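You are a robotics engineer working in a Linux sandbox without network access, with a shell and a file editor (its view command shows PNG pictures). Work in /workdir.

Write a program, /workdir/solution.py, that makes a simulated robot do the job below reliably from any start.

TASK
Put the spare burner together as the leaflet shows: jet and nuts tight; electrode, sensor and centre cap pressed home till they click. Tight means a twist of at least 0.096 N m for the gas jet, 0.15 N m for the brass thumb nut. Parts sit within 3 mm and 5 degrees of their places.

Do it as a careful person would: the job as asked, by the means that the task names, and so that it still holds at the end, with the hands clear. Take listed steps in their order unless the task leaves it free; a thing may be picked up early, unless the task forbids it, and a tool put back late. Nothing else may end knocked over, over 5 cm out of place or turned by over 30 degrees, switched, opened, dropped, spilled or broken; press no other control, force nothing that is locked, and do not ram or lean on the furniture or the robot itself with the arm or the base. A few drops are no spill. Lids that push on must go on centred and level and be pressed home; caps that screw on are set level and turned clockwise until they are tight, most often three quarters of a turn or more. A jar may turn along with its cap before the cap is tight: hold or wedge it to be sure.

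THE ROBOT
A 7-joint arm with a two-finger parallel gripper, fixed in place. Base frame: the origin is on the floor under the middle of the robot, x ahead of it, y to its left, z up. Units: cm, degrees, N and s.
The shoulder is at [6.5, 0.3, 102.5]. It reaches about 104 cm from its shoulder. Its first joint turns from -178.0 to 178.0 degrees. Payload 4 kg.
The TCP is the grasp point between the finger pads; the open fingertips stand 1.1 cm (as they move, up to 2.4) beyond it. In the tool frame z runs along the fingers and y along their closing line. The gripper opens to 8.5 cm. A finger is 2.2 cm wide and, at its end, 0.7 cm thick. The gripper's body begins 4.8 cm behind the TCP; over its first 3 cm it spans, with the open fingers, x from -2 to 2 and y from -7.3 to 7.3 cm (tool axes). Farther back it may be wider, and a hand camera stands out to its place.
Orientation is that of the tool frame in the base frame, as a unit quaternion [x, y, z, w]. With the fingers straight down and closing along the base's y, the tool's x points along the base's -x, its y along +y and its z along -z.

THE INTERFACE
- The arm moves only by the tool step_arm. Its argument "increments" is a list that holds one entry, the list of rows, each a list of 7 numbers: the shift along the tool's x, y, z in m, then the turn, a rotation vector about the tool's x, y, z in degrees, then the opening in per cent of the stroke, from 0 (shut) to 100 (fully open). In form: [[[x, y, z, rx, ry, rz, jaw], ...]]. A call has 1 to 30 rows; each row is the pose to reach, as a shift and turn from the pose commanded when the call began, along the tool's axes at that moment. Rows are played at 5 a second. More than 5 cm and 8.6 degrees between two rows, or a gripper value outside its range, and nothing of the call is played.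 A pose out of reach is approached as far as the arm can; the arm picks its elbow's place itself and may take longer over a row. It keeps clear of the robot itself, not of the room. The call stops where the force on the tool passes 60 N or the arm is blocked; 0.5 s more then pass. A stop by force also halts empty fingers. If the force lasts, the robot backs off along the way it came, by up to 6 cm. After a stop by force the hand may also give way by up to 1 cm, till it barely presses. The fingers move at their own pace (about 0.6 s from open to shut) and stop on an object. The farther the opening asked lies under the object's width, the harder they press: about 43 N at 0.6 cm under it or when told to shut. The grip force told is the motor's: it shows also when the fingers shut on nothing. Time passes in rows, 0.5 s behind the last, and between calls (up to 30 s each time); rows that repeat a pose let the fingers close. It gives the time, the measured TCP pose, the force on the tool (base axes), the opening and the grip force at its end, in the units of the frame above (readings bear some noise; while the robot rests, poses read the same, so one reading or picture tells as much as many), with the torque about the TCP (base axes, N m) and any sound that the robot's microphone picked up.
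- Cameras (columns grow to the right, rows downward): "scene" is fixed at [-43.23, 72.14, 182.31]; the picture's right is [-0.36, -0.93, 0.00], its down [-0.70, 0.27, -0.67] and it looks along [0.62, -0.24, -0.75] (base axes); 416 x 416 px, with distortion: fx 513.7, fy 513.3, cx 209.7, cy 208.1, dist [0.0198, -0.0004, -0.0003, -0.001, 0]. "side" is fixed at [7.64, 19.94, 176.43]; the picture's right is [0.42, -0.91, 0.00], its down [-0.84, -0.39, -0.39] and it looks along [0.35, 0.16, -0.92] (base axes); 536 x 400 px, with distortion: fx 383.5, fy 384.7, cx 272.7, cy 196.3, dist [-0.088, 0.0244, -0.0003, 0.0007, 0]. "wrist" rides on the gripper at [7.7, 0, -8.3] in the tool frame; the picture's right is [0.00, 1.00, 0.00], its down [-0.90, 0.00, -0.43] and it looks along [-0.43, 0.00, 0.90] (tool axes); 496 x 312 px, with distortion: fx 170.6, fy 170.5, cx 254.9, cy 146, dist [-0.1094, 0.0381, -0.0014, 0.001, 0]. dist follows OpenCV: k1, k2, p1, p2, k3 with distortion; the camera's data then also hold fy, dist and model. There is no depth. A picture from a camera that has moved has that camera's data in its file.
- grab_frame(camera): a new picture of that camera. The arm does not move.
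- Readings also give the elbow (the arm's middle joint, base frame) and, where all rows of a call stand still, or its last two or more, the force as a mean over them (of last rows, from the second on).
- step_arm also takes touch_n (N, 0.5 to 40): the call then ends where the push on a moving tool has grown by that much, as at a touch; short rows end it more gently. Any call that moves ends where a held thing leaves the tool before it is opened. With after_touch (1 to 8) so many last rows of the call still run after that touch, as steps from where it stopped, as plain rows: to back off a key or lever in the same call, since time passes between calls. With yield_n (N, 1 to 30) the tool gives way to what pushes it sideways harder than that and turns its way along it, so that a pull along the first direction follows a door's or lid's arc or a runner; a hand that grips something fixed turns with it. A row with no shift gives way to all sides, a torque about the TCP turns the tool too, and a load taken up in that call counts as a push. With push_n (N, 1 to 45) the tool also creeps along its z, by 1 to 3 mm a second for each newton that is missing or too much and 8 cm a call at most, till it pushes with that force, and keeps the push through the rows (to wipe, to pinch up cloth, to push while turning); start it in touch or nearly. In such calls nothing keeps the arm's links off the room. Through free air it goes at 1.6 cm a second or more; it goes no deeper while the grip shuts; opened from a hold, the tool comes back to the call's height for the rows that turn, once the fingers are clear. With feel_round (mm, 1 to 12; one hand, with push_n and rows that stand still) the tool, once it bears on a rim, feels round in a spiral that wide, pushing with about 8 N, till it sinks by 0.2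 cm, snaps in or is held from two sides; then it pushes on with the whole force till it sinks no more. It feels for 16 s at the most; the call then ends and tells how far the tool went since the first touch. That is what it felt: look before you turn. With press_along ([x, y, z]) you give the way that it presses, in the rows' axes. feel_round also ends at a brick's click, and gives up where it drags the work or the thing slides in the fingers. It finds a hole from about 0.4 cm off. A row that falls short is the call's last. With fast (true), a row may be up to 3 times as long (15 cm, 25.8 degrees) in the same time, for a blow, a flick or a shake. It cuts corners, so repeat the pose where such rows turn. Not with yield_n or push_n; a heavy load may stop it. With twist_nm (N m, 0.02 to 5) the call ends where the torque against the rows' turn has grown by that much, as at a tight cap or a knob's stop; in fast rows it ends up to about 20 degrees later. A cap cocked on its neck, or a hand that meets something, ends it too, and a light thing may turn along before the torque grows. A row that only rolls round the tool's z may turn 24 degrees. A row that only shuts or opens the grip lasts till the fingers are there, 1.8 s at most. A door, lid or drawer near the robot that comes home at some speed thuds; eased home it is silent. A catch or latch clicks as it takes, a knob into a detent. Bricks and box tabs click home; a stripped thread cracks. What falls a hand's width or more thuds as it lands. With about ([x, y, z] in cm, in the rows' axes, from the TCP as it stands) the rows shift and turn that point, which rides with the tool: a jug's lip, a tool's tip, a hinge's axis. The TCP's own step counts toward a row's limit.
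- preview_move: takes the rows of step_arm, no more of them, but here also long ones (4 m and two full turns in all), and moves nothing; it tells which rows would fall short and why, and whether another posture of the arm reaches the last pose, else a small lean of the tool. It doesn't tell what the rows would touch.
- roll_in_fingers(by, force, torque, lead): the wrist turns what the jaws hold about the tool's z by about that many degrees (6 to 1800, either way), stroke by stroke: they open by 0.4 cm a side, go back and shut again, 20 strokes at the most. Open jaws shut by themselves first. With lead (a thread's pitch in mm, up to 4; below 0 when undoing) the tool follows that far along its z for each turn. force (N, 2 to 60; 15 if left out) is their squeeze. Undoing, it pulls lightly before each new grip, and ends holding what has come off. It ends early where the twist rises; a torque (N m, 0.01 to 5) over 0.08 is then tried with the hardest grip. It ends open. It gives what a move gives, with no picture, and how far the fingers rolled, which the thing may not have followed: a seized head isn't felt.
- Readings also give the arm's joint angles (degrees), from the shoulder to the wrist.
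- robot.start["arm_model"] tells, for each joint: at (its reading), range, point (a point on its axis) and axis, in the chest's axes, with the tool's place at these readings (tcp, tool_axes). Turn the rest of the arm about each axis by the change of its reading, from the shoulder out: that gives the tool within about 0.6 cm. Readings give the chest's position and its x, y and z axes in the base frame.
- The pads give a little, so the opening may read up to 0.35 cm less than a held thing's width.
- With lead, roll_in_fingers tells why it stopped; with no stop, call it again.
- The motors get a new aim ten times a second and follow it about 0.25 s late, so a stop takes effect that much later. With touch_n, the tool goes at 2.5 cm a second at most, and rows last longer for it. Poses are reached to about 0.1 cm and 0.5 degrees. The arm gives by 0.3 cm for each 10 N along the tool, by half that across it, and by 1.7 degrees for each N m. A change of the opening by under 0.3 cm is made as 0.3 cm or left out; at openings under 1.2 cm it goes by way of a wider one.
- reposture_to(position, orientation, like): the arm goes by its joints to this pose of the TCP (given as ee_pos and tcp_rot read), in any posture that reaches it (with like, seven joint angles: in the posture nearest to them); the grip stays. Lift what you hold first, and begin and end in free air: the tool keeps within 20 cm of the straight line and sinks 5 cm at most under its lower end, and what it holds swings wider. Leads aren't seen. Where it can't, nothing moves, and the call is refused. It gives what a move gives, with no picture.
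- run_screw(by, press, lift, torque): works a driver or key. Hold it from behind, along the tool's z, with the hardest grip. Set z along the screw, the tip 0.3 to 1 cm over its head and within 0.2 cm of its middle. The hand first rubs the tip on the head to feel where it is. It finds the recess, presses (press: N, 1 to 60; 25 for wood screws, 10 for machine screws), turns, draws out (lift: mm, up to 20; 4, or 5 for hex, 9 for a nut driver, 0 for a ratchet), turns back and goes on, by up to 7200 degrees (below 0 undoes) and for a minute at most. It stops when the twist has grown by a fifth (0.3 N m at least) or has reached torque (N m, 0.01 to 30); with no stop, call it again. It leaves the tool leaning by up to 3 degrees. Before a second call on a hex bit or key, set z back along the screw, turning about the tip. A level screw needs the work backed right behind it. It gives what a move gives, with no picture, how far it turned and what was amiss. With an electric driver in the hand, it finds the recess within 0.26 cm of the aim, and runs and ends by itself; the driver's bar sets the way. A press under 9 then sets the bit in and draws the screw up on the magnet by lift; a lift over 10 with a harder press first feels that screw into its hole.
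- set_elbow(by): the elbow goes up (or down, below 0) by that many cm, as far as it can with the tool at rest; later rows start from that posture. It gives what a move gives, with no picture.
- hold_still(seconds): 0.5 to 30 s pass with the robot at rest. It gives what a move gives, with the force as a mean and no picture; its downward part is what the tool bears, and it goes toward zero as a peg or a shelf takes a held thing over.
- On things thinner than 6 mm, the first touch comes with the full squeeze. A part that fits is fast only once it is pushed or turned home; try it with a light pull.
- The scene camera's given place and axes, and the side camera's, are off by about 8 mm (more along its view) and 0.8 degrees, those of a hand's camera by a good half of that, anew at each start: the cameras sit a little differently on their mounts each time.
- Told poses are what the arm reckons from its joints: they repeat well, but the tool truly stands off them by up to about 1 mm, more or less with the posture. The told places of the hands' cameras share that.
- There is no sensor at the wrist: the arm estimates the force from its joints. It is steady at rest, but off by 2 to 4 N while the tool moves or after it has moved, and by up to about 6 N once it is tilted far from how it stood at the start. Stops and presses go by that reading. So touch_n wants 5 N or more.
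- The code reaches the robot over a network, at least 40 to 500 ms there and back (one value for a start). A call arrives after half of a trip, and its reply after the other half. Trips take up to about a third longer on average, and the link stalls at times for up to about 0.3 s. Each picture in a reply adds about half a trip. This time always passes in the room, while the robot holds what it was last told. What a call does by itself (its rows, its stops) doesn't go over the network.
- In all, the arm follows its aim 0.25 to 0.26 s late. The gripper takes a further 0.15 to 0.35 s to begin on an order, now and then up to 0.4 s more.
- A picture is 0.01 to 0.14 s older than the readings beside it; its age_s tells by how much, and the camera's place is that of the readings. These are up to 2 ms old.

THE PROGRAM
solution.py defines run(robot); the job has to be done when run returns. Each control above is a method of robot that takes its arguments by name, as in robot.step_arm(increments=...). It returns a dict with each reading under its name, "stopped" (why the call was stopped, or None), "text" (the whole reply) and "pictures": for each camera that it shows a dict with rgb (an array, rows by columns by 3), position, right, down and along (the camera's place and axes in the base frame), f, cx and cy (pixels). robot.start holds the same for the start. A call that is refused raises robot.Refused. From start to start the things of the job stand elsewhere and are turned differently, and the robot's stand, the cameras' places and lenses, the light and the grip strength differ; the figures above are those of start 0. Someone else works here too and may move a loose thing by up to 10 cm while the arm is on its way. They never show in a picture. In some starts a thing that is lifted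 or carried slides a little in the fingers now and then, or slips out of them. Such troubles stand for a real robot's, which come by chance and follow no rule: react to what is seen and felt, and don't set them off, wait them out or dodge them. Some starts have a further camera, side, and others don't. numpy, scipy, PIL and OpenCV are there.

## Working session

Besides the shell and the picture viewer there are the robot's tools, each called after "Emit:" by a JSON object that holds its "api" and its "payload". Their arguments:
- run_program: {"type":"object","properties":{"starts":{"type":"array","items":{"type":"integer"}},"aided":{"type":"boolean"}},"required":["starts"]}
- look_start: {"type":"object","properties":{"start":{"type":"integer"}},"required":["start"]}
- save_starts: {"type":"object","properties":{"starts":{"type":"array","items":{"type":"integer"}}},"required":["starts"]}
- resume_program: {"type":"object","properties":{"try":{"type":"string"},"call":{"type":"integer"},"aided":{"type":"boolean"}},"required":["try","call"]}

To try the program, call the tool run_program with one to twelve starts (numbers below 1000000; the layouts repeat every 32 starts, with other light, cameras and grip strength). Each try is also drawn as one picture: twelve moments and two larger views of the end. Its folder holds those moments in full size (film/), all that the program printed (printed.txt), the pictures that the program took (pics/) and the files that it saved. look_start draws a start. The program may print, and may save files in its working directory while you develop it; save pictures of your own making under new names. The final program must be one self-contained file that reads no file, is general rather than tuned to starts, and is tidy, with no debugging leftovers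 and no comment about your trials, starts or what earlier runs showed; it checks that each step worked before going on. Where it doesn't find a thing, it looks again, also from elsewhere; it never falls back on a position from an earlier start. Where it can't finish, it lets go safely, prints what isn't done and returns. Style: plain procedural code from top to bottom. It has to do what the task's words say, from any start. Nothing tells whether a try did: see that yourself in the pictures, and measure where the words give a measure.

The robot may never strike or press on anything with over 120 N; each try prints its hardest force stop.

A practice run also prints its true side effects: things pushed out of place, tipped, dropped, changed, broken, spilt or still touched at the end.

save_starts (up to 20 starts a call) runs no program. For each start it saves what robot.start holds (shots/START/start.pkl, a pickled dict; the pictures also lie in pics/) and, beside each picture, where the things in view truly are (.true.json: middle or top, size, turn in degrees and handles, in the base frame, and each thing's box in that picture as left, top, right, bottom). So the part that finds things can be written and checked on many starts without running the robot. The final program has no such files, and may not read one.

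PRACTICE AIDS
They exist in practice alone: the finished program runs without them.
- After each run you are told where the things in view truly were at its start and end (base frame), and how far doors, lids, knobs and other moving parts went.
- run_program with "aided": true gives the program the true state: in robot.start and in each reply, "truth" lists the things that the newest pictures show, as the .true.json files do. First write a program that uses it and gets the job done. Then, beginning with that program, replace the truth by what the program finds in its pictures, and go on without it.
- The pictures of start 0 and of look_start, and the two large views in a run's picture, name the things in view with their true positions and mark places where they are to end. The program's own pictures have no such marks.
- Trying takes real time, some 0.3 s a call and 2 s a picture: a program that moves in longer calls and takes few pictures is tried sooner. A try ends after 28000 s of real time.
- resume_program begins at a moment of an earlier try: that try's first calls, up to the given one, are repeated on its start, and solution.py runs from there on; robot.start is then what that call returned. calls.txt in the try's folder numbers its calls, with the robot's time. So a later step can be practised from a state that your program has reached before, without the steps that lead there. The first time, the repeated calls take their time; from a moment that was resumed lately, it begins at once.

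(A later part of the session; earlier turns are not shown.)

Emit:
{"api": "run_program", "payload": {"starts": [9,31,23,7,12,14,21,22,24,25,29,30], "aided": true}}

```text
start 9: the program ran to its end; ended at 924 s after 442 calls; force stops 0; side effects: none; picture: runs/023_start9/film.png
truly, at the start (base frame, cm): air sleeve middle [55.1, 24.1, 75.4], turned 179.0 degrees; burner ring middle [33.0, 58.8, 75.5], turned 44.0 degrees; spark guard middle [47.0, 19.9, 77.1], turned 129.0 degrees; gas jet middle [37.4, 26.7, 74.9], turned -56.0 degrees; centre cap middle [56.8, 13.3, 74.7], turned -120.0 degrees; spark electrode middle [73.3, 39.6, 77.0], turned -72.0 degrees; flame sensor middle [75.0, 34.3, 77.1], turned -72.0 degrees; brass thumb nut middle [29.7, 43.0, 75.1], turned -165.0 degrees; brass thumb nut middle [21.5, 40.0, 75.1], turned -100.0 degrees; burner pan middle [49.7, 43.4, 76.5], turned -45.0 degrees; probe holder middle [74.2, 36.9, 75.0], turned -72.0 degrees
truly, at the end (base frame, cm): air sleeve middle [49.8, 43.4, 76.3], turned -136.0 degrees; burner ring middle [49.7, 43.4, 79.3], turned -45.0 degrees; spark guard middle [44.2, 37.8, 78.0], turned 131.0 degrees; gas jet middle [49.7, 43.4, 76.4], turned -60.0 degrees; centre cap middle [49.7, 43.4, 80.9], turned -137.0 degrees; spark electrode middle [44.2, 37.8, 78.0], turned -57.0 degrees; flame sensor middle [55.3, 48.9, 78.1], turned -74.0 degrees; brass thumb nut middle [55.5, 37.6, 79.2], turned -156.0 degrees; brass thumb nut middle [43.9, 49.2, 79.2], turned -101.0 degrees; burner pan middle [49.7, 43.4, 76.5], turned -45.0 degrees; probe holder middle [74.2, 36.9, 75.0], turned -72.0 degrees; burner leaflet middle [53.9, 73.0, 87.3], turned -45.0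 degrees

start 31: the program ran to its end; ended at 1052 s after 534 calls; force stops 0; side effects: none; picture: runs/023_start31/film.png
truly, at the start (base frame, cm): air sleeve middle [59.8, 34.9, 75.4], turned -43.0 degrees; burner ring middle [27.6, 68.4, 75.5], turned 73.0 degrees; spark guard middle [49.7, 24.0, 77.1], turned 110.0 degrees; gas jet middle [43.5, 24.8, 74.9], turned 126.0 degrees; centre cap middle [49.9, 33.0, 74.7], turned -37.0 degrees; spark electrode middle [67.1, 49.2, 77.0], turned -82.0 degrees; flame sensor middle [67.9, 43.7, 77.1], turned -82.0 degrees; brass thumb nut middle [24.8, 54.2, 75.1], turned -128.0 degrees; brass thumb nut middle [24.7, 49.1, 75.1], turned 171.0 degrees; burner pan middle [44.7, 53.4, 76.5], turned -45.0 degrees
truly, at the end (base frame, cm): air sleeve middle [44.7, 53.4, 76.3], turned 19.0 degrees; burner ring middle [44.6, 53.4, 79.3], turned -45.0 degrees; spark guard middle [39.1, 47.9, 78.0], turned 107.0 degrees; gas jet middle [44.7, 53.4, 76.4], turned 75.0 degrees; centre cap middle [44.6, 53.4, 80.9], turned -6.0 degrees; spark electrode middle [39.2, 47.9, 78.0], turned -80.0 degrees; flame sensor middle [50.2, 58.9, 78.1], turned -78.0 degrees; brass thumb nut middle [38.9, 59.2, 79.2], turned -128.0 degrees; brass thumb nut middle [50.5, 47.6, 79.2], turned 145.0 degrees; burner pan middle [44.7, 53.4, 76.5], turned -45.0 degrees; probe holder middle [67.4, 46.5, 75.0], turned -81.0 degrees; burner leaflet middle [48.9, 83.0, 87.3], turned -45.0 degrees

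start 23: the program ran to its end; ended at 947 s after 478 calls; force stops 0; side effects: none; picture: runs/023_start23/film.png
truly, at the start (base frame, cm): air sleeve middle [65.9, -18.2, 75.4], turned -6.0 degrees; burner ring middle [49.7, 27.5, 75.5], turned 1.0 degrees; spark guard middle [38.9, -21.2, 77.1], turned -19.0 degrees; gas jet middle [32.4, -6.8, 74.9], turned 138.0 degrees; centre cap middle [31.4, -14.9, 74.7], turned 124.0 degrees; spark electrode middle [56.7, -10.6, 77.0], turned -90.0 degrees; flame sensor middle [56.7, -16.2, 77.1], turned -90.0 degrees; brass thumb nut middle [36.5, 36.7, 75.1], turned 96.0 degrees; brass thumb nut middle [30.4, 23.3, 75.1], turned 37.0 degrees; burner pan middle [48.2, 6.1, 76.5], turned -90.0 degrees; burner leaflet middle [71.9, 23.1, 87.3], turned -96.0 degrees; lamp board middle [40.2, 53.6, 74.8], turned -90.0 degrees; pink filter middle [54.7, 53.6, 74.6], turned -90.0 degrees
truly, at the end (base frame, cm): air sleeve middle [48.2, 6.0, 76.3], turned 85.0 degrees; burner ring middle [48.2, 6.0, 79.3], turned -90.0 degrees; spark guard middle [40.4, 6.0, 78.0], turned -16.0 degrees; gas jet middle [48.2, 6.1, 76.4], turned 136.0 degrees; centre cap middle [48.2, 6.0, 80.9], turned -116.0 degrees; spark electrode middle [40.4, 6.1, 78.0], turned -31.0 degrees; flame sensor middle [56.0, 6.1, 78.1], turned -77.0 degrees; brass thumb nut middle [48.2, -2.1, 79.2], turned 145.0 degrees; brass thumb nut middle [48.2, 14.3, 79.2], turned 67.0 degrees; burner pan middle [48.2, 6.1, 76.5], turned -90.0 degrees; probe holder middle [56.6, -13.4, 75.0], turned -90.0 degrees; burner leaflet middle [71.9, 23.1, 87.3], turned -96.0 degrees

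start 7: the program ran to its end; ended at 983 s after 468 calls; force stops 0; side effects: none; picture: runs/023_start7/film.png
truly, at the start (base frame, cm): air sleeve middle [47.3, 29.7, 75.4], turned 134.0 degrees; burner ring middle [20.0, 68.5, 75.5], turned 44.0 degrees; spark guard middle [33.5, 26.5, 77.1], turned 43.0 degrees; gas jet middle [10.8, 52.4, 74.9], turned -18.0 degrees; centre cap middle [65.2, 47.5, 74.7], turned -13.0 degrees; spark electrode middle [52.9, 47.4, 77.0], turned -58.0 degrees; flame sensor middle [55.9, 42.7, 77.1], turned -58.0 degrees; brass thumb nut middle [13.2, 45.1, 75.1], turned -159.0 degrees; brass thumb nut middle [16.4, 52.1, 75.1], turned -158.0 degrees; probe holder middle [54.4, 45.0, 75.0], turned -58.0 degrees; burner pan middle [34.7, 53.4, 76.5], turned -45.0 degrees
truly, at the end (base frame, cm): air sleeve middle [34.7, 53.4, 76.3], turned -166.0 degrees; burner ring middle [34.6, 53.3, 79.3], turned -45.0 degrees; spark guard middle [29.2, 47.9, 78.0], turned 13.0 degrees; gas jet middle [34.7, 53.3, 76.4], turned -45.0 degrees; centre cap middle [34.6, 53.3, 80.9], turned -39.0 degrees; spark electrode middle [29.2, 47.8, 78.0], turned -42.0 degrees; flame sensor middle [40.2, 58.8, 78.1], turned -57.0 degrees; brass thumb nut middle [40.5, 47.5, 79.2], turned -171.0 degrees; brass thumb nut middle [28.9, 59.1, 79.2], turned -172.0 degrees; burner pan middle [34.7, 53.3, 76.5], turned -45.0 degrees; probe holder middle [54.3, 45.0, 75.0], turned -58.0 degrees; burner leaflet middle [38.9, 83.0, 87.3], turned -45.0 degrees

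start 12: the program ran to its end; ended at 939 s after 471 calls; force stops 0; side effects: none; picture: runs/023_start12/film.png
truly, at the start (base frame, cm): air sleeve middle [66.7, 26.0, 75.4], turned -152.0 degrees; burner ring middle [25.0, 57.2, 75.5], turned 76.0 degrees; spark guard middle [52.4, 17.6, 77.1], turned 38.0 degrees; gas jet middle [45.1, 24.1, 74.9], turned -51.0 degrees; centre cap middle [34.9, 23.5, 74.7], turned 148.0 degrees; spark electrode middle [67.7, 45.7, 77.0], turned -47.0 degrees; flame sensor middle [71.5, 41.6, 77.1], turned -47.0 degrees; brass thumb nut middle [12.8, 44.2, 75.1], turned -3.0 degrees; brass thumb nut middle [25.7, 40.2, 75.1], turned 27.0 degrees; burner pan middle [44.7, 43.4, 76.5], turned -45.0 degrees; probe holder middle [69.6, 43.7, 75.0], turned -47.0 degrees
truly, at the end (base frame, cm): air sleeve middle [44.7, 43.3, 76.3], turned -151.0 degrees; burner ring middle [44.7, 43.3, 79.3], turned -45.0 degrees; spark guard middle [39.3, 37.9, 78.0], turned 39.0 degrees; gas jet middle [44.7, 43.4, 76.4], turned -60.0 degrees; centre cap middle [44.7, 43.3, 80.9], turned 148.0 degrees; flame sensor middle [50.2, 48.9, 78.1], turned -77.0 degrees; brass thumb nut middle [50.5, 37.6, 79.2], turned -24.0 degrees; brass thumb nut middle [38.9, 49.2, 79.2], turned 22.0 degrees; burner pan middle [44.7, 43.4, 76.5], turned -45.0 degrees; probe holder middle [69.6, 43.6, 75.0], turned -47.0 degrees; burner leaflet middle [48.9, 73.0, 87.3], turned -45.0 degrees

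start 14: the program ran to its end; ended at 1161 s after 548 calls; force stops 0; side effects: none; picture: runs/023_start14/film.png
truly, at the start (base frame, cm): air sleeve middle [52.9, 13.7, 75.4], turned 27.0 degrees; burner ring middle [27.2, 52.0, 75.5], turned 57.0 degrees; spark guard middle [39.9, 15.2, 77.1], turned -91.0 degrees; gas jet middle [47.3, 10.0, 74.9], turned -32.0 degrees; centre cap middle [66.5, 24.6, 74.7], turned -178.0 degrees; spark electrode middle [65.6, 33.7, 77.0], turned -15.0 degrees; flame sensor middle [71.0, 32.3, 77.1], turned -15.0 degrees; brass thumb nut middle [46.5, 17.3, 75.1], turned 132.0 degrees; brass thumb nut middle [26.1, 30.6, 75.1], turned 54.0 degrees; burner pan middle [44.7, 38.4, 76.5], turned -45.0 degrees; probe holder middle [68.3, 33.0, 75.0], turned -15.0 degrees; burner leaflet middle [48.9, 68.0, 87.3], turned -45.0 degrees
truly, at the end (base frame, cm): air sleeve middle [44.7, 38.4, 76.3], turned -18.0 degrees; burner ring middle [44.8, 38.4, 79.3], turned -45.0 degrees; spark guard middle [39.2, 32.8, 78.0], turned -91.0 degrees; gas jet middle [44.8, 38.4, 76.4], turned -30.0 degrees; centre cap middle [44.8, 38.4, 80.9], turned -162.0 degrees; spark electrode middle [39.2, 32.9, 78.0], turned -15.0 degrees; flame sensor middle [50.3, 43.9, 78.1], turned 12.0 degrees; brass thumb nut middle [50.5, 32.6, 79.2], turned 74.0 degrees; brass thumb nut middle [39.0, 44.2, 79.2], turned 81.0 degrees; burner pan middle [44.8, 38.4, 76.5], turned -45.0 degrees; probe holder middle [68.3, 33.0, 75.0], turned -15.0 degrees; burner leaflet middle [48.9, 68.0, 87.3], turned -45.0 degrees

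start 21: the program ran to its end; ended at 1115 s after 491 calls; force stops 0; side effects: none; picture: runs/023_start21/film.png
truly, at the start (base frame, cm): air sleeve middle [42.8, 28.2, 75.4], turned -89.0 degrees; burner ring middle [21.6, 69.0, 75.5], turned 43.0 degrees; spark guard middle [56.1, 39.6, 77.1], turned -108.0 degrees; gas jet middle [45.2, 33.8, 74.9], turned -44.0 degrees; centre cap middle [29.6, 27.7, 74.7], turned 53.0 degrees; spark electrode middle [53.7, 49.5, 77.0], turned -11.0 degrees; flame sensor middle [59.2, 48.4, 77.1], turned -11.0 degrees; brass thumb nut middle [9.3, 50.1, 75.1], turned 34.0 degrees; brass thumb nut middle [16.6, 45.4, 75.1], turned -157.0 degrees; burner pan middle [34.7, 53.4, 76.5], turned -45.0 degrees
truly, at the end (base frame, cm): air sleeve middle [34.8, 53.3, 76.3], turned -89.0 degrees; burner ring middle [34.7, 53.3, 79.3], turned -45.0 degrees; spark guard middle [29.3, 47.9, 78.0], turned -108.0 degrees; gas jet middle [34.8, 53.3, 76.4], turned -60.0 degrees; centre cap middle [34.7, 53.3, 80.9], turned 68.0 degrees; spark electrode middle [29.3, 47.8, 78.0], turned 5.0 degrees; flame sensor middle [40.3, 58.9, 78.1], turned -1.0 degrees; brass thumb nut middle [40.6, 47.5, 79.2], turned 21.0 degrees; brass thumb nut middle [29.0, 59.1, 79.2], turned -172.0 degrees; burner pan middle [34.8, 53.3, 76.5], turned -45.0 degrees; probe holder middle [56.4, 48.9, 75.0], turned -11.0 degrees; burner leaflet middle [39.4, 79.7, 87.3], turned -51.0 degrees

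start 22: the program ran to its end; ended at 1004 s after 444 calls; force stops 0; side effects: none; picture: runs/023_start22/film.png
truly, at the start (base frame, cm): air sleeve middle [30.6, 33.3, 75.4], turned -158.0 degrees; burner ring middle [15.3, 65.5, 75.5], turned 9.0 degrees; spark guard middle [51.5, 34.6, 77.1], turned -27.0 degrees; gas jet middle [36.3, 27.2, 74.9], turned -41.0 degrees; centre cap middle [38.4, 33.7, 74.7], turned 110.0 degrees; spark electrode middle [55.9, 52.2, 77.0], turned -61.0 degrees; flame sensor middle [58.6, 47.3, 77.1], turned -61.0 degrees; brass thumb nut middle [11.0, 51.4, 75.1], turned -95.0 degrees; brass thumb nut middle [15.7, 49.5, 75.1], turned 40.0 degrees; probe holder middle [57.2, 49.8, 75.0], turned -61.0 degrees; burner pan middle [34.7, 53.4, 76.5], turned -45.0 degrees
truly, at the end (base frame, cm): air sleeve middle [34.8, 53.3, 76.3], turned -158.0 degrees; burner ring middle [34.8, 53.5, 79.3], turned -45.0 degrees; spark guard middle [29.4, 47.9, 78.0], turned -27.0 degrees; gas jet middle [34.8, 53.4, 76.4], turned -44.0 degrees; centre cap middle [34.8, 53.5, 80.9], turned 105.0 degrees; spark electrode middle [29.4, 47.8, 78.0], turned -57.0 degrees; flame sensor middle [40.3, 58.9, 78.1], turned -60.0 degrees; brass thumb nut middle [40.7, 47.6, 79.2], turned -113.0 degrees; brass thumb nut middle [29.0, 59.1, 79.2], turned 25.0 degrees; burner pan middle [34.8, 53.4, 76.5], turned -45.0 degrees; probe holder middle [57.1, 49.8, 75.0], turned -60.0 degrees; burner leaflet middle [38.9, 83.0, 87.3], turned -45.0 degrees

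start 24: the program ran to its end; ended at 909 s after 447 calls; force stops 0; side effects: none; picture: runs/023_start24/film.png
truly, at the start (base frame, cm): air sleeve middle [52.2, 41.9, 75.4], turned 125.0 degrees; burner ring middle [11.8, 68.8, 75.5], turned 17.0 degrees; spark guard middle [42.4, 44.7, 77.1], turned -70.0 degrees; gas jet middle [25.3, 31.3, 74.9], turned -42.0 degrees; centre cap middle [35.2, 32.3, 74.7], turned 64.0 degrees; spark electrode middle [49.3, 52.6, 77.0], turned -34.0 degrees; flame sensor middle [53.9, 49.5, 77.1], turned -34.0 degrees; brass thumb nut middle [4.3, 48.8, 75.1], turned 155.0 degrees; brass thumb nut middle [20.0, 35.0, 75.1], turned -44.0 degrees; burner pan middle [29.7, 53.4, 76.5], turned -45.0 degrees; probe holder middle [51.6, 51.0, 75.0], turned -34.0 degrees
truly, at the end (base frame, cm): air sleeve middle [29.8, 53.4, 76.3], turned 125.0 degrees; burner ring middle [29.8, 53.4, 79.3], turned -45.0 degrees; spark guard middle [24.3, 47.9, 78.0], turned -85.0 degrees; gas jet middle [29.7, 53.4, 76.4], turned -45.0 degrees; centre cap middle [29.8, 53.4, 80.9], turned 94.0 degrees; spark electrode middle [24.2, 47.9, 78.0], turned -5.0 degrees; flame sensor middle [35.3, 58.9, 78.1], turned -5.0 degrees; brass thumb nut middle [35.5, 47.6, 79.2], turned 158.0 degrees; brass thumb nut middle [24.0, 59.2, 79.2], turned -40.0 degrees; burner pan middle [29.7, 53.4, 76.5], turned -45.0 degrees; probe holder middle [51.7, 50.9, 75.0], turned -34.0 degrees; burner leaflet middle [33.9, 83.0, 87.3], turned -45.0 degrees

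start 25: the program ran to its end; ended at 1037 s after 525 calls; force stops 0; side effects: none; picture: runs/023_start25/film.png
truly, at the start (base frame, cm): air sleeve middle [54.7, 36.7, 75.4], turned 29.0 degrees; burner ring middle [21.7, 63.6, 75.5], turned 45.0 degrees; spark guard middle [33.7, 32.7, 77.1], turned -45.0 degrees; gas jet middle [35.3, 27.3, 74.9], turned -125.0 degrees; centre cap middle [35.2, 20.6, 74.7], turned -9.0 degrees; spark electrode middle [57.1, 49.4, 77.0], turned -54.0 degrees; flame sensor middle [60.4, 44.8, 77.1], turned -54.0 degrees; brass thumb nut middle [4.8, 58.9, 75.1], turned 142.0 degrees; brass thumb nut middle [14.3, 36.9, 75.1], turned -59.0 degrees; burner pan middle [34.7, 48.4, 76.5], turned -45.0 degrees; burner leaflet middle [37.8, 77.7, 87.3], turned -43.0 degrees; probe holder middle [58.7, 47.1, 75.0], turned -54.0 degrees
truly, at the end (base frame, cm): air sleeve middle [34.8, 48.4, 76.3], turned 4.0 degrees; burner ring middle [34.7, 48.3, 79.3], turned -45.0 degrees; spark guard middle [29.3, 42.9, 78.0], turned -59.0 degrees; gas jet middle [34.7, 48.4, 76.4], turned -119.0 degrees; centre cap middle [34.7, 48.3, 80.9], turned -9.0 degrees; spark electrode middle [29.3, 42.8, 78.0], turned -38.0 degrees; flame sensor middle [40.2, 53.9, 78.1], turned -83.0 degrees; brass thumb nut middle [40.6, 42.6, 79.2], turned 147.0 degrees; brass thumb nut middle [28.9, 54.1, 79.2], turned -56.0 degrees; burner pan middle [34.7, 48.4, 76.5], turned -45.0 degrees; probe holder middle [58.8, 47.1, 75.0], turned -54.0 degrees; burner leaflet middle [37.8, 77.7, 87.3], turned -43.0 degrees

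start 29: the program ran to its end; ended at 1024 s after 532 calls; force stops 0; side effects: none; picture: runs/023_start29/film.png
truly, at the start (base frame, cm): air sleeve middle [55.4, 50.0, 75.4], turned -32.0 degrees; burner ring middle [16.2, 63.9, 75.5], turned 43.0 degrees; spark guard middle [52.1, 29.0, 77.1], turned -83.0 degrees; gas jet middle [39.0, 16.2, 74.9], turned 95.0 degrees; centre cap middle [33.4, 28.0, 74.7], turned 59.0 degrees; spark electrode middle [53.4, 41.8, 77.0], turned -52.0 degrees; flame sensor middle [56.9, 37.4, 77.1], turned -52.0 degrees; brass thumb nut middle [4.6, 48.2, 75.1], turned 17.0 degrees; brass thumb nut middle [14.2, 49.5, 75.1], turned -24.0 degrees; probe holder middle [55.2, 39.6, 75.0], turned -52.0 degrees; burner pan middle [34.7, 48.4, 76.5], turned -45.0 degrees
truly, at the end (base frame, cm): air sleeve middle [34.8, 48.3, 76.3], turned -17.0 degrees; burner ring middle [34.7, 48.3, 79.3], turned -45.0 degrees; spark guard middle [29.4, 42.8, 78.0], turned -99.0 degrees; gas jet middle [34.8, 48.4, 76.4], turned 105.0 degrees; centre cap middle [34.7, 48.3, 80.9], turned 73.0 degrees; spark electrode middle [29.3, 42.8, 78.0], turned -36.0 degrees; flame sensor middle [40.3, 53.9, 78.1], turned -55.0 degrees; brass thumb nut middle [40.6, 42.6, 79.2], turned 3.0 degrees; brass thumb nut middle [29.0, 54.2, 79.2], turned -40.0 degrees; burner pan middle [34.8, 48.4, 76.5], turned -45.0 degrees; probe holder middle [55.2, 39.6, 75.0], turned -52.0 degrees; burner leaflet middle [38.9, 78.0, 87.3], turned -45.0 degrees

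start 30: the program ran to its end; ended at 1365 s after 742 calls; force stops 0; side effects: none; picture: runs/023_start30/film.png
truly, at the start (base frame, cm): air sleeve middle [58.8, 40.4, 75.4], turned 37.0 degrees; burner ring middle [16.3, 68.2, 75.5], turned 64.0 degrees; spark guard middle [33.4, 33.8, 77.1], turned -102.0 degrees; gas jet middle [26.2, 32.9, 74.9], turned -136.0 degrees; centre cap middle [43.0, 27.6, 74.7], turned -131.0 degrees; spark electrode middle [52.8, 55.4, 77.0], turned -23.0 degrees; flame sensor middle [58.0, 53.2, 77.1], turned -23.0 degrees; brass thumb nut middle [35.7, 24.3, 75.1], turned -135.0 degrees; brass thumb nut middle [16.4, 43.8, 75.1], turned -32.0 degrees; burner pan middle [34.7, 53.4, 76.5], turned -45.0 degrees
truly, at the end (base frame, cm): air sleeve middle [34.7, 53.4, 76.3], turned 67.0 degrees; burner ring middle [34.7, 53.3, 79.3], turned -45.0 degrees; spark guard middle [29.2, 47.9, 78.0], turned -117.0 degrees; gas jet middle [34.7, 53.4, 76.4], turned -165.0 degrees; centre cap middle [34.7, 53.3, 80.9], turned -112.0 degrees; spark electrode middle [29.2, 47.9, 78.0], turned 22.0 degrees; flame sensor middle [40.3, 58.9, 78.1], turned -4.0 degrees; brass thumb nut middle [28.9, 59.2, 79.2], turned -133.0 degrees; brass thumb nut middle [40.5, 47.6, 79.2], turned -111.0 degrees; burner pan middle [34.7, 53.4, 76.5], turned -45.0 degrees; probe holder middle [55.4, 54.4, 75.0], turned -23.0 degrees; burner leaflet middle [38.9, 83.0, 87.3], turned -45.0 degrees
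```

```bash
cd /workdir; python3 dev/s.py 023
```

```text
023_start7 |jet S f1 |sleeve f4 |electrode f2 p1 |sensor f2 p1 |ring f2 |nut f1 |nut f1 |cap lean-19.82/c0.12 lean-19.82/c0.10 f1 p1 |guard f2 OK 983.4
023_start9 |jet S f2 |sleeve f2 |electrode lean19.95/c0.22 lean19.95/c0.19 f2 p1 |sensor lean19.96/c0.18 lean19.96/c0.18 f2 p1 |ring f2 |nut f1 |nut f1 |cap f2 p1 |guard f2 OK 924.1
023_start12 |jet S f1 |sleeve f2 |electrode lean20.04/c0.19 lean20.04/c0.14 f2 p1 |sensor lean-19.99/c0.28 lean-19.99/c0.23 f2 p1 |ring f2 |nut f1 |nut f1 |cap f3 p1 |guard f2 OK 938.6
023_start14 |jet S f3 |sleeve THUD carry_over! S f2 |electrode f2 p1 |sensor lean10.03/c0.24 lean10.03/c0.19 f2 p1 |ring f2 |nut f1 |nut f1 |cap f2 p1 |guard f2 OK 1160.5
023_start21 |jet S f1 |sleeve f2 |electrode f2 p1 |sensor lean9.91/c0.20 lean9.91/c0.18 f2 p1 |ring pick_up! S lean9.75/c0.22 lean9.75/c0.08 f2 |nut f1 |nut f1 |cap f4 p1 |guard f2 OK 1114.4
023_start22 |jet S f1 |sleeve f2 |electrode lean10.06/c0.14 lean10.06/c0.14 f2 p1 |sensor lean9.89/c0.15 lean9.89/c0.15 f2 p1 |ring f2 |nut f1 |nut f1 |cap f1 p1 |guard f2 OK 1003.7
023_start23 |jet S f1 |sleeve lean-20.01/c0.34 lean-20.01/c0.19 f2 |electrode f3 p1 |sensor f2 p2 |ring f2 |nut f1 |nut f1 |cap f2 p1 |guard f2 OK 946.8
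023_start24 |jet S f1 |sleeve f2 |electrode f2 p1 |sensor lean10.13/c0.19 lean10.13/c0.14 f2 p1 |ring f2 |nut f1 |nut f1 |cap f3 p0 |guard f2 OK 909.1
023_start25 |jet S f2 |sleeve pick_up! S f2 |electrode lean9.89/c0.18 lean9.89/c0.16 f2 p1 |sensor lean-10.06/c0.27 lean-10.06/c0.22 f4 p1 |ring f2 |nut f1 |nut f1 |cap f3 p1 |guard f2 OK 1036.6
023_start29 |jet S pick_up! S f1 |sleeve lean10.17/c0.05 lean10.17/c0.02 f2 |electrode f2 p1 |sensor f2 p1 |ring f2 |nut f1 |nut f1 |cap THUD carry_over! S f1 p1 |guard f2 OK 1023.9
023_start30 |jet S f1 |sleeve lean10.04/c0.05 lean10.04/c0.00 f2 |electrode lean10.14/c0.21 lean10.14/c0.14 f2 p1 |sensor lean9.98/c0.17 lean9.98/c0.12 f2 p2 |ring f2 |nut THUD carry_over! f1 |nut S noplace set_down noplace set_down noplace set_down f4 |cap THUD carry_over! S f2 p1 |guard f2 OK 1365.4
023_start31 |jet S f2 |sleeve f2 |electrode pick_up! S lean20.07/c0.13 lean20.07/c0.13 f2 p1 |sensor lean9.93/c0.20 lean9.93/c0.17 f2 p2 |ring lean9.92/c0.29 lean9.92/c0.09 f2 |nut f1 |nut pick_up! S f1 |cap f2 p1 |guard f2 OK 1052.1
```

```bash
cd /workdir; awk '/== \(.brass/{f=1} /== \(.centre/{f=0} f' runs/023_start30/log.txt | grep -v '^  #' | cut -c1-230; grep -n -i 'thud\|left the' runs/023_start30/log.txt | cut -c1-300
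```

```text
== ('brass thumb nut', 0, 8.2)
>> choose_grip  -> [16.51 43.96 76.93 45.    0.  ] 
>> choose_grip  -> [ 16.4   43.94  76.93 105.     0.  ] 
>> support brass thumb nut 1 0.62
>> support brass thumb nut 1 0.61
>> close_on  -> True 
>> pick_up [brass thumb nut@[16.4  43.98 74.  ] ax[0. 0. 1.] yaw0.0 s0.73] -> True TRUE [16.3, 43.8, 75.1] yaw -32.0 tilt 0
>> choose_placing  -> [[ 28.93  59.25  81.68 119.99   0.  ], 0.07] 
>> carry_over  -> False 
>> resting  -> brass thumb nut@[35.79 24.41 74.  ] ax[0. 0. 1.] yaw-0.0 TRUE [35.7, 24.3, 75.1] yaw -135.0 tilt 0
>> choose_grip  -> [ 35.79  24.41  76.93 120.     0.  ] 
>> choose_grip  -> [35.7  24.31 76.93 90.    0.  ] 
>> support brass thumb nut 1 0.59
>> support brass thumb nut 1 0.63
>> close_on  -> True 
>> pick_up [brass thumb nut@[35.71 24.43 74.  ] ax[0. 0. 1.] yaw-0.0 s0.65] -> True TRUE [35.7, 24.3, 75.1] yaw -135.0 tilt 0
>> choose_placing  -> [[ 28.94  59.24  81.68 119.99   0.  ], 0.10] 
>> carry_over  -> True 
>> blank_out  -> None brass thumb nut@[28.89 59.24 82.14] ax[ 0. -0.  1.] yaw30.0 s0.65 mid [28.89 59.23 83.23] TRUE [28.9, 59.2, 83.2] yaw -105.0 tilt 0
>> support pan 1 0.60
>> pan_has_moved  -> False [34.7  53.49 45.21]
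>> choose_placing  -> [[ 28.9   59.24  81.68 120.21   0.  ], 0.05] 
>> carry_over  -> True 
>> sink [[ 0.03 -0.    2.94], [28.88 59.27 78.5 ], 5] -> [28.93 59.3  78.75] 
>> lower_onto  -> 4.75 
>> feel_into_place  -> True 
>> choose_grip  -> [ 28.93  59.3   82.27 120.     0.  ] 
>> close_on  -> True 
>> grip_on_place  -> True 
>> screw_tight  -> True 
>> support brass thumb nut 1 0.55
>> seen_on_place [[brass thumb nut, 0, 8.20]] -> brass thumb nut@[28.98 59.27 77.95] ax[0. 0. 1.] yaw135.2 TRUE [28.9, 59.2, 79.2] yaw -133.0 tilt 0
>> make_fast  -> True 
>> carry_out  -> None 
== ('brass thumb nut', 0, -8.2)
>> support pan 1 0.62
>> pan_has_moved  -> False [34.7  53.49 45.21]
>> survey  -> None 
     centre cap@[43.1  27.61 74.  ] ax[0. 0. 1.] yaw0.0 s0.83 TRUE [43.0, 27.6, 74.7] yaw -131.0 tilt 0
     spark guard@[33.45 33.94 74.  ] ax[0. 0. 1.] yaw0.0 s0.69 TRUE [33.4, 33.8, 77.1] yaw -102.0 tilt 0
     brass thumb nut@[14.04 47.66 76.17] ax[ 0.  0. -1.] yaw180.0 s0.59 TRUE [14.0, 47.5, 75.1] yaw 103.0 tilt 180
>> resting  -> brass thumb nut@[13.95 47.56 76.17] ax[ 0. -0. -1.] yaw180.0 TRUE [14.0, 47.5, 75.1] yaw 103.0 tilt 180
>> choose_grip  -> [ 13.35  47.72  76.81 165.   -30.  ] 
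>> support brass thumb nut 4 0.61
>> support brass thumb nut 1 0.53
>> close_on  -> True 
>> pick_up [brass thumb nut@[13.95 47.56 76.17] ax[ 0. -0. -1.] yaw180.0 s0.59] -> True TRUE [14.0, 47.5, 75.1] yaw 96.0 tilt 180
>> choose_placing  -> [None, inf] 
>> carry_over  -> True 
>> sink [[0. 0. 0.], [14.65 54.91 76.07], 5] -> [14.65 54.88 76.14] 
>> set_down  -> None 
>> resting  -> brass thumb nut@[15.18 55.22 75.23] ax[0.95 0.32 0.  ] yaw18.6 TRUE [16.2, 55.5, 75.2] yaw -69.0 tilt 90
>> choose_grip  -> [ 16.7   55.73  77.16 198.58   0.  ] 
>> support brass thumb nut 4 0.52
>> support brass thumb nut 1 0.48
>> close_on  -> True 
>> pick_up [brass thumb nut@[15.18 55.22 75.23] ax[0.95 0.32 0.  ] yaw18.6 s0.59] -> True TRUE [16.2, 55.6, 75.2] yaw -72.0 tilt 90
>> choose_placing  -> [None, inf] 
>> carry_over  -> True 
>> sink [[0. 0. 0.], [16.49 54.09 77.11], 5] -> [16.51 54.08 77.21] 
>> set_down  -> None 
>> resting  -> brass thumb nut@[15.18 55.21 75.23] ax[ 0.77 -0.64  0.  ] yaw-39.5 TRUE [16.0, 54.4, 75.2] yaw -130.0 tilt 90
>> choose_grip  -> [ 16.64  54.01  77.18 -39.5  -20.  ] 
>> support brass thumb nut 4 0.49
>> support brass thumb nut 1 0.67
>> close_on  -> True 
>> pick_up [brass thumb nut@[15.18 55.21 75.23] ax[ 0.77 -0.64  0.  ] yaw-39.5 s0.59] -> True TRUE [16.1, 54.4, 75.2] yaw -130.0 tilt 90
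>> choose_placing  -> [None, inf] 
>> carry_over  -> True 
>> sink [[0. 0. 0.], [13.75 54.56 76.24], 5] -> [13.75 54.57 76.27] 
>> set_down  -> None 
>> resting  -> brass thumb nut@[15.58 55.35 74.  ] ax[0. 0. 1.] yaw-0.0 TRUE [15.5, 55.2, 75.1] yaw -91.0 tilt 0
>> choose_grip  -> [ 15.58  55.35  76.93 120.     0.  ] 
>> choose_grip  -> [ 15.57  55.34  76.93 120.     0.  ] 
>> support brass thumb nut 1 0.59
>> support brass thumb nut 1 0.64
>> close_on  -> True 
>> pick_up [brass thumb nut@[15.56 55.37 74.  ] ax[0. 0. 1.] yaw-0.0 s0.59] -> True TRUE [15.5, 55.2, 75.1] yaw -91.0 tilt 0
>> choose_placing  -> [[ 40.53  47.7   81.63 120.21   0.  ], 0.08] 
>> carry_over  -> True 
>> blank_out  -> None brass thumb nut@[40.5  47.75 82.17] ax[ 0. -0.  1.] yaw0.6 s0.59 mid [40.5  47.75 83.26] TRUE [40.5, 47.6, 83.3] yaw -91.0 tilt 0
>> support pan 1 0.60
>> pan_has_moved  -> False [34.71 53.45 45.07]
>> choose_placing  -> [[ 40.52  47.65  81.63 120.07   0.  ], 0.07] 
>> carry_over  -> True 
>> sink [[0.01 0.   2.89], [40.51 47.66 78.5 ], 5] -> [40.52 47.67 78.77] 
>> lower_onto  -> 4.77 
>> feel_into_place  -> True 
>> choose_grip  -> [ 40.52  47.67  82.27 120.05   0.  ] 
>> close_on  -> True 
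>> grip_on_place  -> True 
>> screw_tight  -> True 
>> support brass thumb nut 1 0.65
>> seen_on_place [[brass thumb nut, 0, -8.20]] -> brass thumb nut@[40.61 47.56 78.3 ] ax[0. 0. 1.] yaw135.1 TRUE [40.5, 47.6, 79.2] yaw -111.0 tilt 0
>> make_fast  -> True 
>> carry_out  -> None 
442:  #303 travel t=453.7 p=[16.46, 43.97, 85.11] h=105.0 F=[-1.2, 0.1, 0.5] o=0.0 g=16.8 q3,7=2,30 ['stopped in row 3: the held thing left the tool; the commanded pose is now the measured one']
853:  #618 travel t=1226.2 p=[43.06, 27.67, 84.69] h=-44.6 F=[-1.3, -1.4, -0.1] o=3.71 g=0.1 q3,7=14,-71 ['stopped in row 3: the held thing left the tool; the commanded pose is now the measured one']
```

View /workdir/runs/023_start30/film.png

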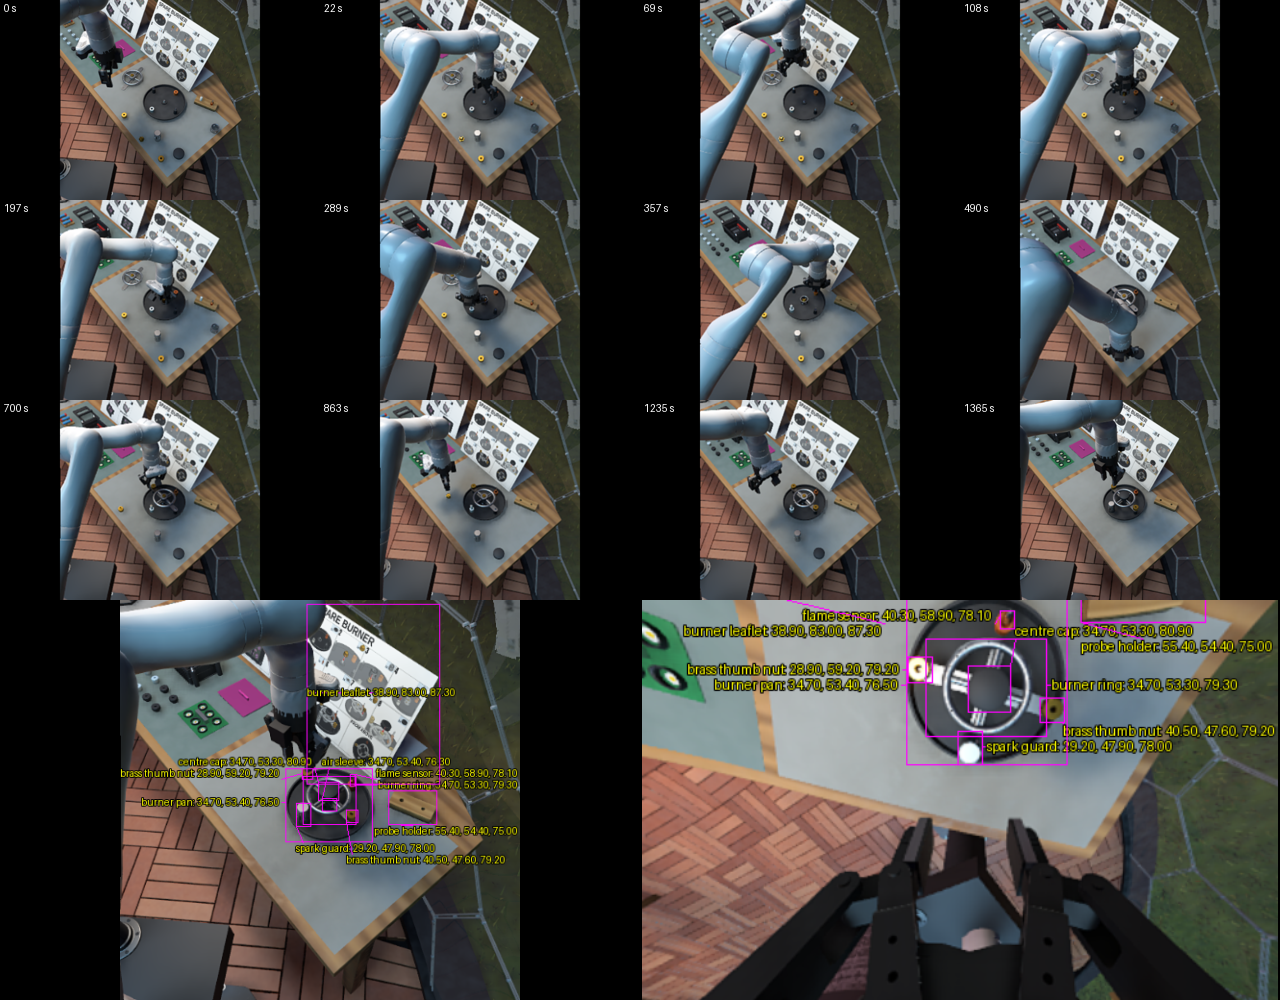

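```bash
cd /workdir; grep -h 'roll_in_fingers' runs/023_start30/log.txt runs/023_start9/log.txt | cut -c1-420; for d in runs/023_*; do echo $d $(grep -c 'rose to the torque' $d/log.txt) $(grep -o "heard[^']*" $d/log.txt | tr '\n' ';'); done; cat runs/023_*/log.txt | grep '^  #' | grep -o "\['.*" | sed 's/[0-9.]\+/N/g' | cut -c1-170 | sort | uniq -c | sort -rn | head -30
```

```text
  #95 roll_in_fingers t=196.8 p=[34.75, 53.36, 78.17] h=235.0 F=[-2.6, -1.8, -0.6] o=3.2 g=0.0 q3,7=34,-165 ['fingers rolled: 950.0', 'strokes: 6']
  #96 roll_in_fingers t=221.7 p=[34.75, 53.4, 78.21] h=-16.6 F=[-0.5, -1.9, -0.2] o=3.24 g=0.1 q3,7=8,-73 ['fingers rolled: 119.0', 'strokes: 3', 'stopped: the twist at the wrist rose to the torque asked for']
  #358 roll_in_fingers t=586.7 p=[28.98, 59.2, 82.11] h=249.8 F=[-1.3, -2.3, -0.6] o=3.82 g=0.1 q3,7=28,-164 ['fingers rolled: 950.0', 'strokes: 6']
  #359 roll_in_fingers t=659.0 p=[28.96, 59.22, 81.96] h=248.9 F=[-1.4, -0.7, 1.3] o=3.78 g=0.0 q3,7=28,-166 ['fingers rolled: 900.0', 'strokes: 6']
  #360 roll_in_fingers t=700.2 p=[28.96, 59.17, 81.91] h=-65.5 F=[0.4, -1.1, 0.5] o=3.74 g=0.1 q3,7=18,-125 ['fingers rolled: 336.0', 'strokes: 4', 'stopped: the twist at the wrist rose to the torque asked for']
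  #602 roll_in_fingers t=1101.6 p=[40.62, 47.64, 82.18] h=220.2 F=[-0.9, -1.4, -0.4] o=3.55 g=0.1 q3,7=40,-170 ['fingers rolled: 980.0', 'strokes: 6']
  #603 roll_in_fingers t=1171.9 p=[40.55, 47.63, 81.99] h=230.1 F=[0.1, -0.7, 0.9] o=3.55 g=0.1 q3,7=35,-164 ['fingers rolled: 890.0', 'strokes: 6']
  #604 roll_in_fingers t=1210.4 p=[40.56, 47.6, 81.94] h=-45.2 F=[-2.5, -1.4, -0.3] o=3.55 g=0.0 q3,7=14,-91 ['fingers rolled: 310.0', 'strokes: 4', 'stopped: the twist at the wrist rose to the torque asked for']
  #99 roll_in_fingers t=195.7 p=[49.58, 43.43, 78.25] h=219.3 F=[1.8, -1.8, -1.6] o=3.2 g=0.0 q3,7=35,-164 ['fingers rolled: 950.0', 'strokes: 6']
  #100 roll_in_fingers t=220.4 p=[49.66, 43.3, 78.28] h=-31.0 F=[1.0, -1.7, 0.3] o=3.2 g=0.0 q3,7=10,-69 ['fingers rolled: 119.0', 'strokes: 3', 'stopped: the twist at the wrist rose to the torque asked for']
  #305 roll_in_fingers t=498.5 p=[43.74, 49.23, 82.07] h=229.9 F=[0.7, -2.4, 1.8] o=3.76 g=0.1 q3,7=33,-165 ['fingers rolled: 970.0', 'strokes: 6']
  #306 roll_in_fingers t=569.2 p=[43.69, 49.21, 81.79] h=229.2 F=[1.4, -1.2, -1.1] o=3.56 g=0.1 q3,7=33,-166 ['fingers rolled: 900.0', 'strokes: 6']
  #307 roll_in_fingers t=607.8 p=[43.75, 49.19, 81.65] h=-33.0 F=[1.6, -2.7, 0.3] o=3.56 g=0.1 q3,7=10,-80 ['fingers rolled: 310.0', 'strokes: 4', 'stopped: the twist at the wrist rose to the torque asked for']
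  #348 roll_in_fingers t=716.4 p=[55.42, 37.68, 82.01] h=210.3 F=[1.5, -2.3, 1.2] o=3.56 g=0.1 q3,7=37,-169 ['fingers rolled: 990.0', 'strokes: 6']
  #349 roll_in_fingers t=786.6 p=[55.43, 37.65, 81.82] h=220.0 F=[-0.5, -2.3, -0.7] o=3.56 g=0.1 q3,7=33,-160 ['fingers rolled: 890.0', 'strokes: 6']
  #350 roll_in_fingers t=825.6 p=[55.35, 37.67, 81.73] h=-42.5 F=[0.2, -0.2, -1.5] o=3.56 g=0.2 q3,7=12,-74 ['fingers rolled: 310.0', 'strokes: 4', 'stopped: the twist at the wrist rose to the torque asked for']
runs/023_start12 3 heard: snap;heard: snap;heard: snap;
runs/023_start14 3 heard: snap;heard: snap;heard: snap;
runs/023_start21 3 heard: snap;heard: snap;heard: snap;
runs/023_start22 3 heard: snap;heard: snap;heard: snap;
runs/023_start23 3 heard: snap;heard: snap;heard: snap;
runs/023_start24 3 heard: snap;heard: snap;heard: snap;
runs/023_start25 3 heard: snap;heard: snap;heard: snap;
runs/023_start29 3 heard: snap;heard: snap;heard: snap;
runs/023_start30 3 heard: snap;heard: snap;heard: snap;
runs/023_start31 3 heard: snap;heard: snap;heard: snap;
runs/023_start7 3 heard: snap;heard: snap;heard: snap;
runs/023_start9 3 heard: snap;heard: snap;heard: snap;
    210 ['out of reach, approached as far as the arm can: row N']
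     60 ['fingers rolled: N', 'strokes: N']
     36 ['fingers rolled: N', 'strokes: N', 'stopped: the twist at the wrist rose to the torque asked for']
     35 ['heard: snap']
      4 ['stopped in row N: the held thing left the tool; the commanded pose is now the measured one']
      2 ['the tool went since the first touch: [-N, -N, -N]', 'stopped in row N: it sank and bears again, or is held from two sides; the commanded pose is now the measured one']
      1 ['the tool went since the first touch: [-N, N, -N]', 'stopped in row N: it sank and bears again, or is held from two sides; the commanded pose is now the measured one']
      1 ['the tool went since the first touch: [-N, N, -N]', 'heard: snap', 'stopped in row N: it sank and bears again, or is held from two sides; the commanded pose is now the m
```

View /workdir/start0/pics/000_side.png

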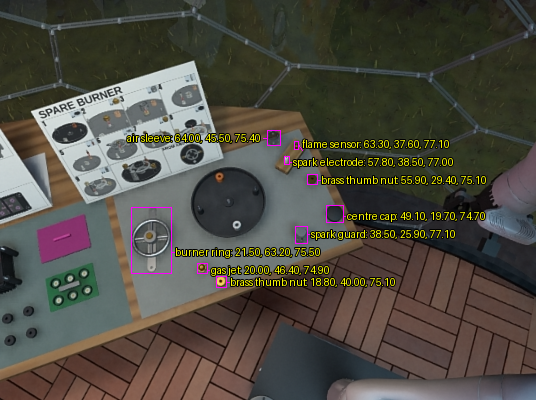

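```bash
cd /workdir; for d in runs/023_*; do echo $d $(grep 'out of reach' $d/log.txt | awk '{print $2}' | sort | uniq -c | tr '\n' ' '); done; grep -B3 -A3 'out of reach' runs/023_start25/log.txt | cut -c1-220 | head -70
```

```text
runs/023_start12 14 set_elbow
runs/023_start14 24 set_elbow
runs/023_start21 14 set_elbow
runs/023_start22 17 set_elbow
runs/023_start23 20 set_elbow
runs/023_start24 10 set_elbow
runs/023_start25 18 set_elbow
runs/023_start29 17 set_elbow
runs/023_start30 37 set_elbow
runs/023_start31 13 set_elbow
runs/023_start7 13 set_elbow
runs/023_start9 13 set_elbow
  #14 travel t=17.4 p=[33.94, 48.81, 83.0] h=134.6 F=[0.4, -1.2, -0.9] o=8.52 g=0.1 q3,7=6,79 
  #15 pic[4] look_from<find_pan
  #16 travel t=21.0 p=[33.88, 48.81, 82.98] h=44.3 F=[-0.5, 0.1, -1.5] o=8.52 g=0.1 q3,7=29,3 
  #17 set_elbow t=22.1 p=[33.98, 48.83, 83.01] h=44.5 F=[-1.0, -0.7, -0.6] o=8.52 g=0.1 q3,7=23,-1 ['out of reach, approached as far as the arm can: row 1']
  #18 travel t=23.0 p=[33.9, 48.81, 83.0] h=44.5 F=[-0.6, -0.6, -0.8] o=8.52 g=0.1 q3,7=23,-1 
  #19 pic[5] look_from<find_pan
  #20 travel t=26.6 p=[33.91, 48.77, 82.93] h=-45.3 F=[-0.3, 0.1, -0.2] o=8.52 g=0.0 q3,7=44,-78 
  #21 set_elbow t=28.6 p=[33.95, 48.78, 83.03] h=-45.3 F=[-0.1, -0.3, -0.2] o=8.52 g=0.0 q3,7=9,-100 ['out of reach, approached as far as the arm can: row 1']
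  #22 travel t=29.6 p=[33.9, 48.83, 82.9] h=-45.3 F=[-0.3, -0.2, -0.1] o=8.52 g=0.1 q3,7=9,-100 
  #23 pic[6] look_from<find_pan
  #24 travel t=31.3 p=[33.91, 48.81, 92.01] h=-45.3 F=[-0.4, 0.0, 0.2] o=8.52 g=0.1 q3,7=10,-101 
--
  #42 pic[12] look_from<survey
  #43 travel t=61.6 p=[17.92, 63.45, 91.97] h=113.7 F=[0.2, -1.4, -1.3] o=8.52 g=0.0 q3,7=-25,25 
  #44 travel t=62.8 p=[19.19, 63.94, 91.96] h=135.3 F=[-0.4, -1.2, -1.3] o=8.52 g=0.1 q3,7=-29,47 
  #45 set_elbow t=64.7 p=[19.11, 63.99, 92.02] h=135.3 F=[-0.2, -0.9, -1.8] o=8.52 g=0.1 q3,7=-1,56 ['out of reach, approached as far as the arm can: row 1']
  #46 travel t=65.5 p=[19.12, 63.99, 92.03] h=134.8 F=[-0.8, -0.1, 0.0] o=8.52 g=0.0 q3,7=-1,56 
  #47 pic[13] look_from<survey
  #48 travel t=67.6 p=[29.04, 54.07, 92.04] h=134.8 F=[-1.2, 0.1, 0.4] o=8.52 g=0.1 q3,7=-1,68 
--
  #98 travel t=220.0 p=[34.63, 48.4, 86.01] h=-31.2 F=[-1.2, -0.3, -1.4] o=3.68 g=0.1 q3,7=15,-82 
  #99 travel t=225.1 p=[34.7, 48.46, 86.03] h=127.9 F=[0.7, -0.5, -0.5] o=8.52 g=0.0 q3,7=-26,54 
  #100 travel t=225.9 p=[34.75, 48.46, 86.02] h=135.3 F=[0.3, -1.0, 0.3] o=8.52 g=0.1 q3,7=-28,60 
  #101 set_elbow t=227.7 p=[34.74, 48.46, 85.99] h=135.2 F=[0.7, -0.4, -0.1] o=8.52 g=0.1 q3,7=-1,76 ['out of reach, approached as far as the arm can: row 1']
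  #102 travel t=228.5 p=[34.74, 48.46, 85.98] h=135.2 F=[0.7, -0.4, 0.0] o=8.52 g=0.0 q3,7=-1,76 
  #103 pic[21] look_from<seen_on_place<make_fast
>> support pan 1 0.65
--
>> pick_up [air sleeve@[54.68 36.81 74.  ] ax[0. 0. 1.] yaw0.0 s0.56] -> False TRUE [51.8, 42.7, 75.4] yaw 19.0 tilt 0
  #110 travel t=237.6 p=[54.72, 36.81, 92.03] h=90.0 F=[-0.1, 0.0, 0.8] o=5.24 g=0.2 q3,7=11,58 
  #111 travel t=241.8 p=[39.02, 35.69, 92.04] h=-44.9 F=[-0.4, -0.4, -0.3] o=8.52 g=0.0 q3,7=46,-68 
  #112 set_elbow t=243.3 p=[39.01, 35.71, 92.02] h=-44.8 F=[-0.2, -2.0, 0.3] o=8.52 g=0.1 q3,7=28,-77 ['out of reach, approached as far as the arm can: row 1']
  #113 travel t=244.1 p=[39.0, 35.7, 92.01] h=-44.8 F=[-0.2, -2.0, 0.3] o=8.52 g=0.0 q3,7=28,-77 
  #114 pic[24] look_from<survey
  #115 travel t=246.2 p=[29.12, 45.6, 91.95] h=-44.8 F=[-0.7, -1.0, -0.6] o=8.52 g=0.1 q3,7=27,-94 
  #116 set_elbow t=247.4 p=[29.11, 45.6, 91.94] h=-44.8 F=[-0.9, 0.7, 0.2] o=8.52 g=0.1 q3,7=17,-99 ['out of reach, approached as far as the arm can: row 1']
  #117 travel t=248.3 p=[29.11, 45.59, 92.08] h=-44.8 F=[-1.2, 0.7, 0.1] o=8.52 g=0.0 q3,7=17,-99 
  #118 pic[25] look_from<survey
  #119 travel t=251.1 p=[19.27, 55.45, 92.14] h=-44.8 F=[-0.7, -0.3, -0.5] o=8.52 g=0.1 q3,7=16,-113 
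  #120 set_elbow t=252.0 p=[19.27, 55.45, 92.11] h=-44.8 F=[-0.7, -0.3, -0.5] o=8.52 g=0.0 q3,7=16,-113 ['out of reach, approached as far as the arm can: row 1']
  #121 travel t=252.8 p=[19.15, 55.41, 91.98] h=-44.8 F=[-0.4, 0.2, 0.0] o=8.52 g=0.1 q3,7=16,-113 
  #122 pic[26] look_from<survey
  #123 travel t=255.3 p=[9.21, 65.34, 91.91] h=-44.8 F=[-0.3, -1.9, 0.2] o=8.52 g=0.1 q3,7=16,-126 
  #124 set_elbow t=256.2 p=[9.22, 65.32, 91.9] h=-44.8 F=[-0.4, -2.0, 0.3] o=8.52 g=0.0 q3,7=16,-126 ['out of reach, approached as far as the arm can: row 1']
  #125 travel t=257.8 p=[9.14, 65.37, 91.92] h=-44.8 F=[-0.2, -0.3, 1.2] o=8.52 g=0.1 q3,7=16,-126 
  #126 pic[27] look_from<survey
  #127 travel t=263.1 p=[16.65, 67.86, 92.02] h=113.4 F=[-1.5, 0.5, -0.2] o=8.52 g=0.0 q3,7=-10,30 
--
  #132 travel t=268.2 p=[27.6, 58.33, 92.03] h=135.3 F=[-1.3, -0.9, -1.1] o=8.52 g=0.2 q3,7=-14,60 
  #133 pic[29] look_from<survey
  #134 travel t=270.5 p=[37.49, 48.41, 92.04] h=134.9 F=[-1.2, -0.3, 0.1] o=8.52 g=0.1 q3,7=-16,71 
  #135 set_elbow t=271.4 p=[37.47, 48.44, 92.0] h=134.9 F=[-1.4, -0.2, 0.1] o=8.52 g=0.2 q3,7=-16,70 ['out of reach, approached as far as the arm can: row 1']
  #136 travel t=272.2 p=[37.62, 48.49, 92.05] h=135.4 F=[-1.6, -0.6, -1.4] o=8.52 g=0.1 q3,7=-16,71 
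  #137 pic[30] look_from<survey
  #138 travel t=274.3 p=[47.54, 38.61, 92.12] h=135.4 F=[-0.8, 0.5, 0.4] o=8.52 g=0.0 q3,7=-16,85 
  #139 set_elbow t=275.2 p=[47.52, 38.58, 92.09] h=135.3 F=[-1.4, 0.0, 0.7] o=8.52 g=0.0 q3,7=-16,85 ['out of reach, approached as far as the arm can: row 1']
  #140 travel t=276.0 p=[47.51, 38.6, 91.97] h=134.9 F=[-0.5, -1.1, -0.3] o=8.52 g=0.1 q3,7=-16,84 
  #141 pic[31] look_from<survey
>> support pan 1 0.64
--
     flame sensor@[60.31 44.89 74.6 ] ax[0. 0. 1.] yaw0.0 s0.43 TRUE [60.4, 44.8, 77.1] yaw -54.0 tilt 0
>> choose_grip  -> [ 51.82  42.84  77.51 135.     0.  ] 
  #142 travel t=286.2 p=[57.39, 37.39, 85.02] h=134.9 F=[0.0, -1.1, -0.5] o=5.24 g=0.1 q3,7=-15,92 
  #143 set_elbow t=287.1 p=[57.3, 37.38, 85.01] h=134.9 F=[-0.3, 0.0, 0.6] o=5.24 g=0.0 q3,7=-15,92 ['out of reach, approached as far as the arm can: row 1']
  #144 travel t=287.9 p=[57.3, 37.38, 85.01] h=134.9 F=[-0.2, 0.0, 0.6] o=5.24 g=0.1 q3,7=-15,92 
  #145 pic[32] pick_up
>> choose_grip  -> [ 51.86  42.75  77.51 120.     0.  ] 
--
>> choose_grip  -> [60.17 44.86 79.07 15.   10.  ] 
  #219 travel t=365.4 p=[29.2, 42.6, 85.0] h=90.6 F=[-0.9, 0.3, -0.6] o=2.84 g=0.1 q3,7=-8,33 
```

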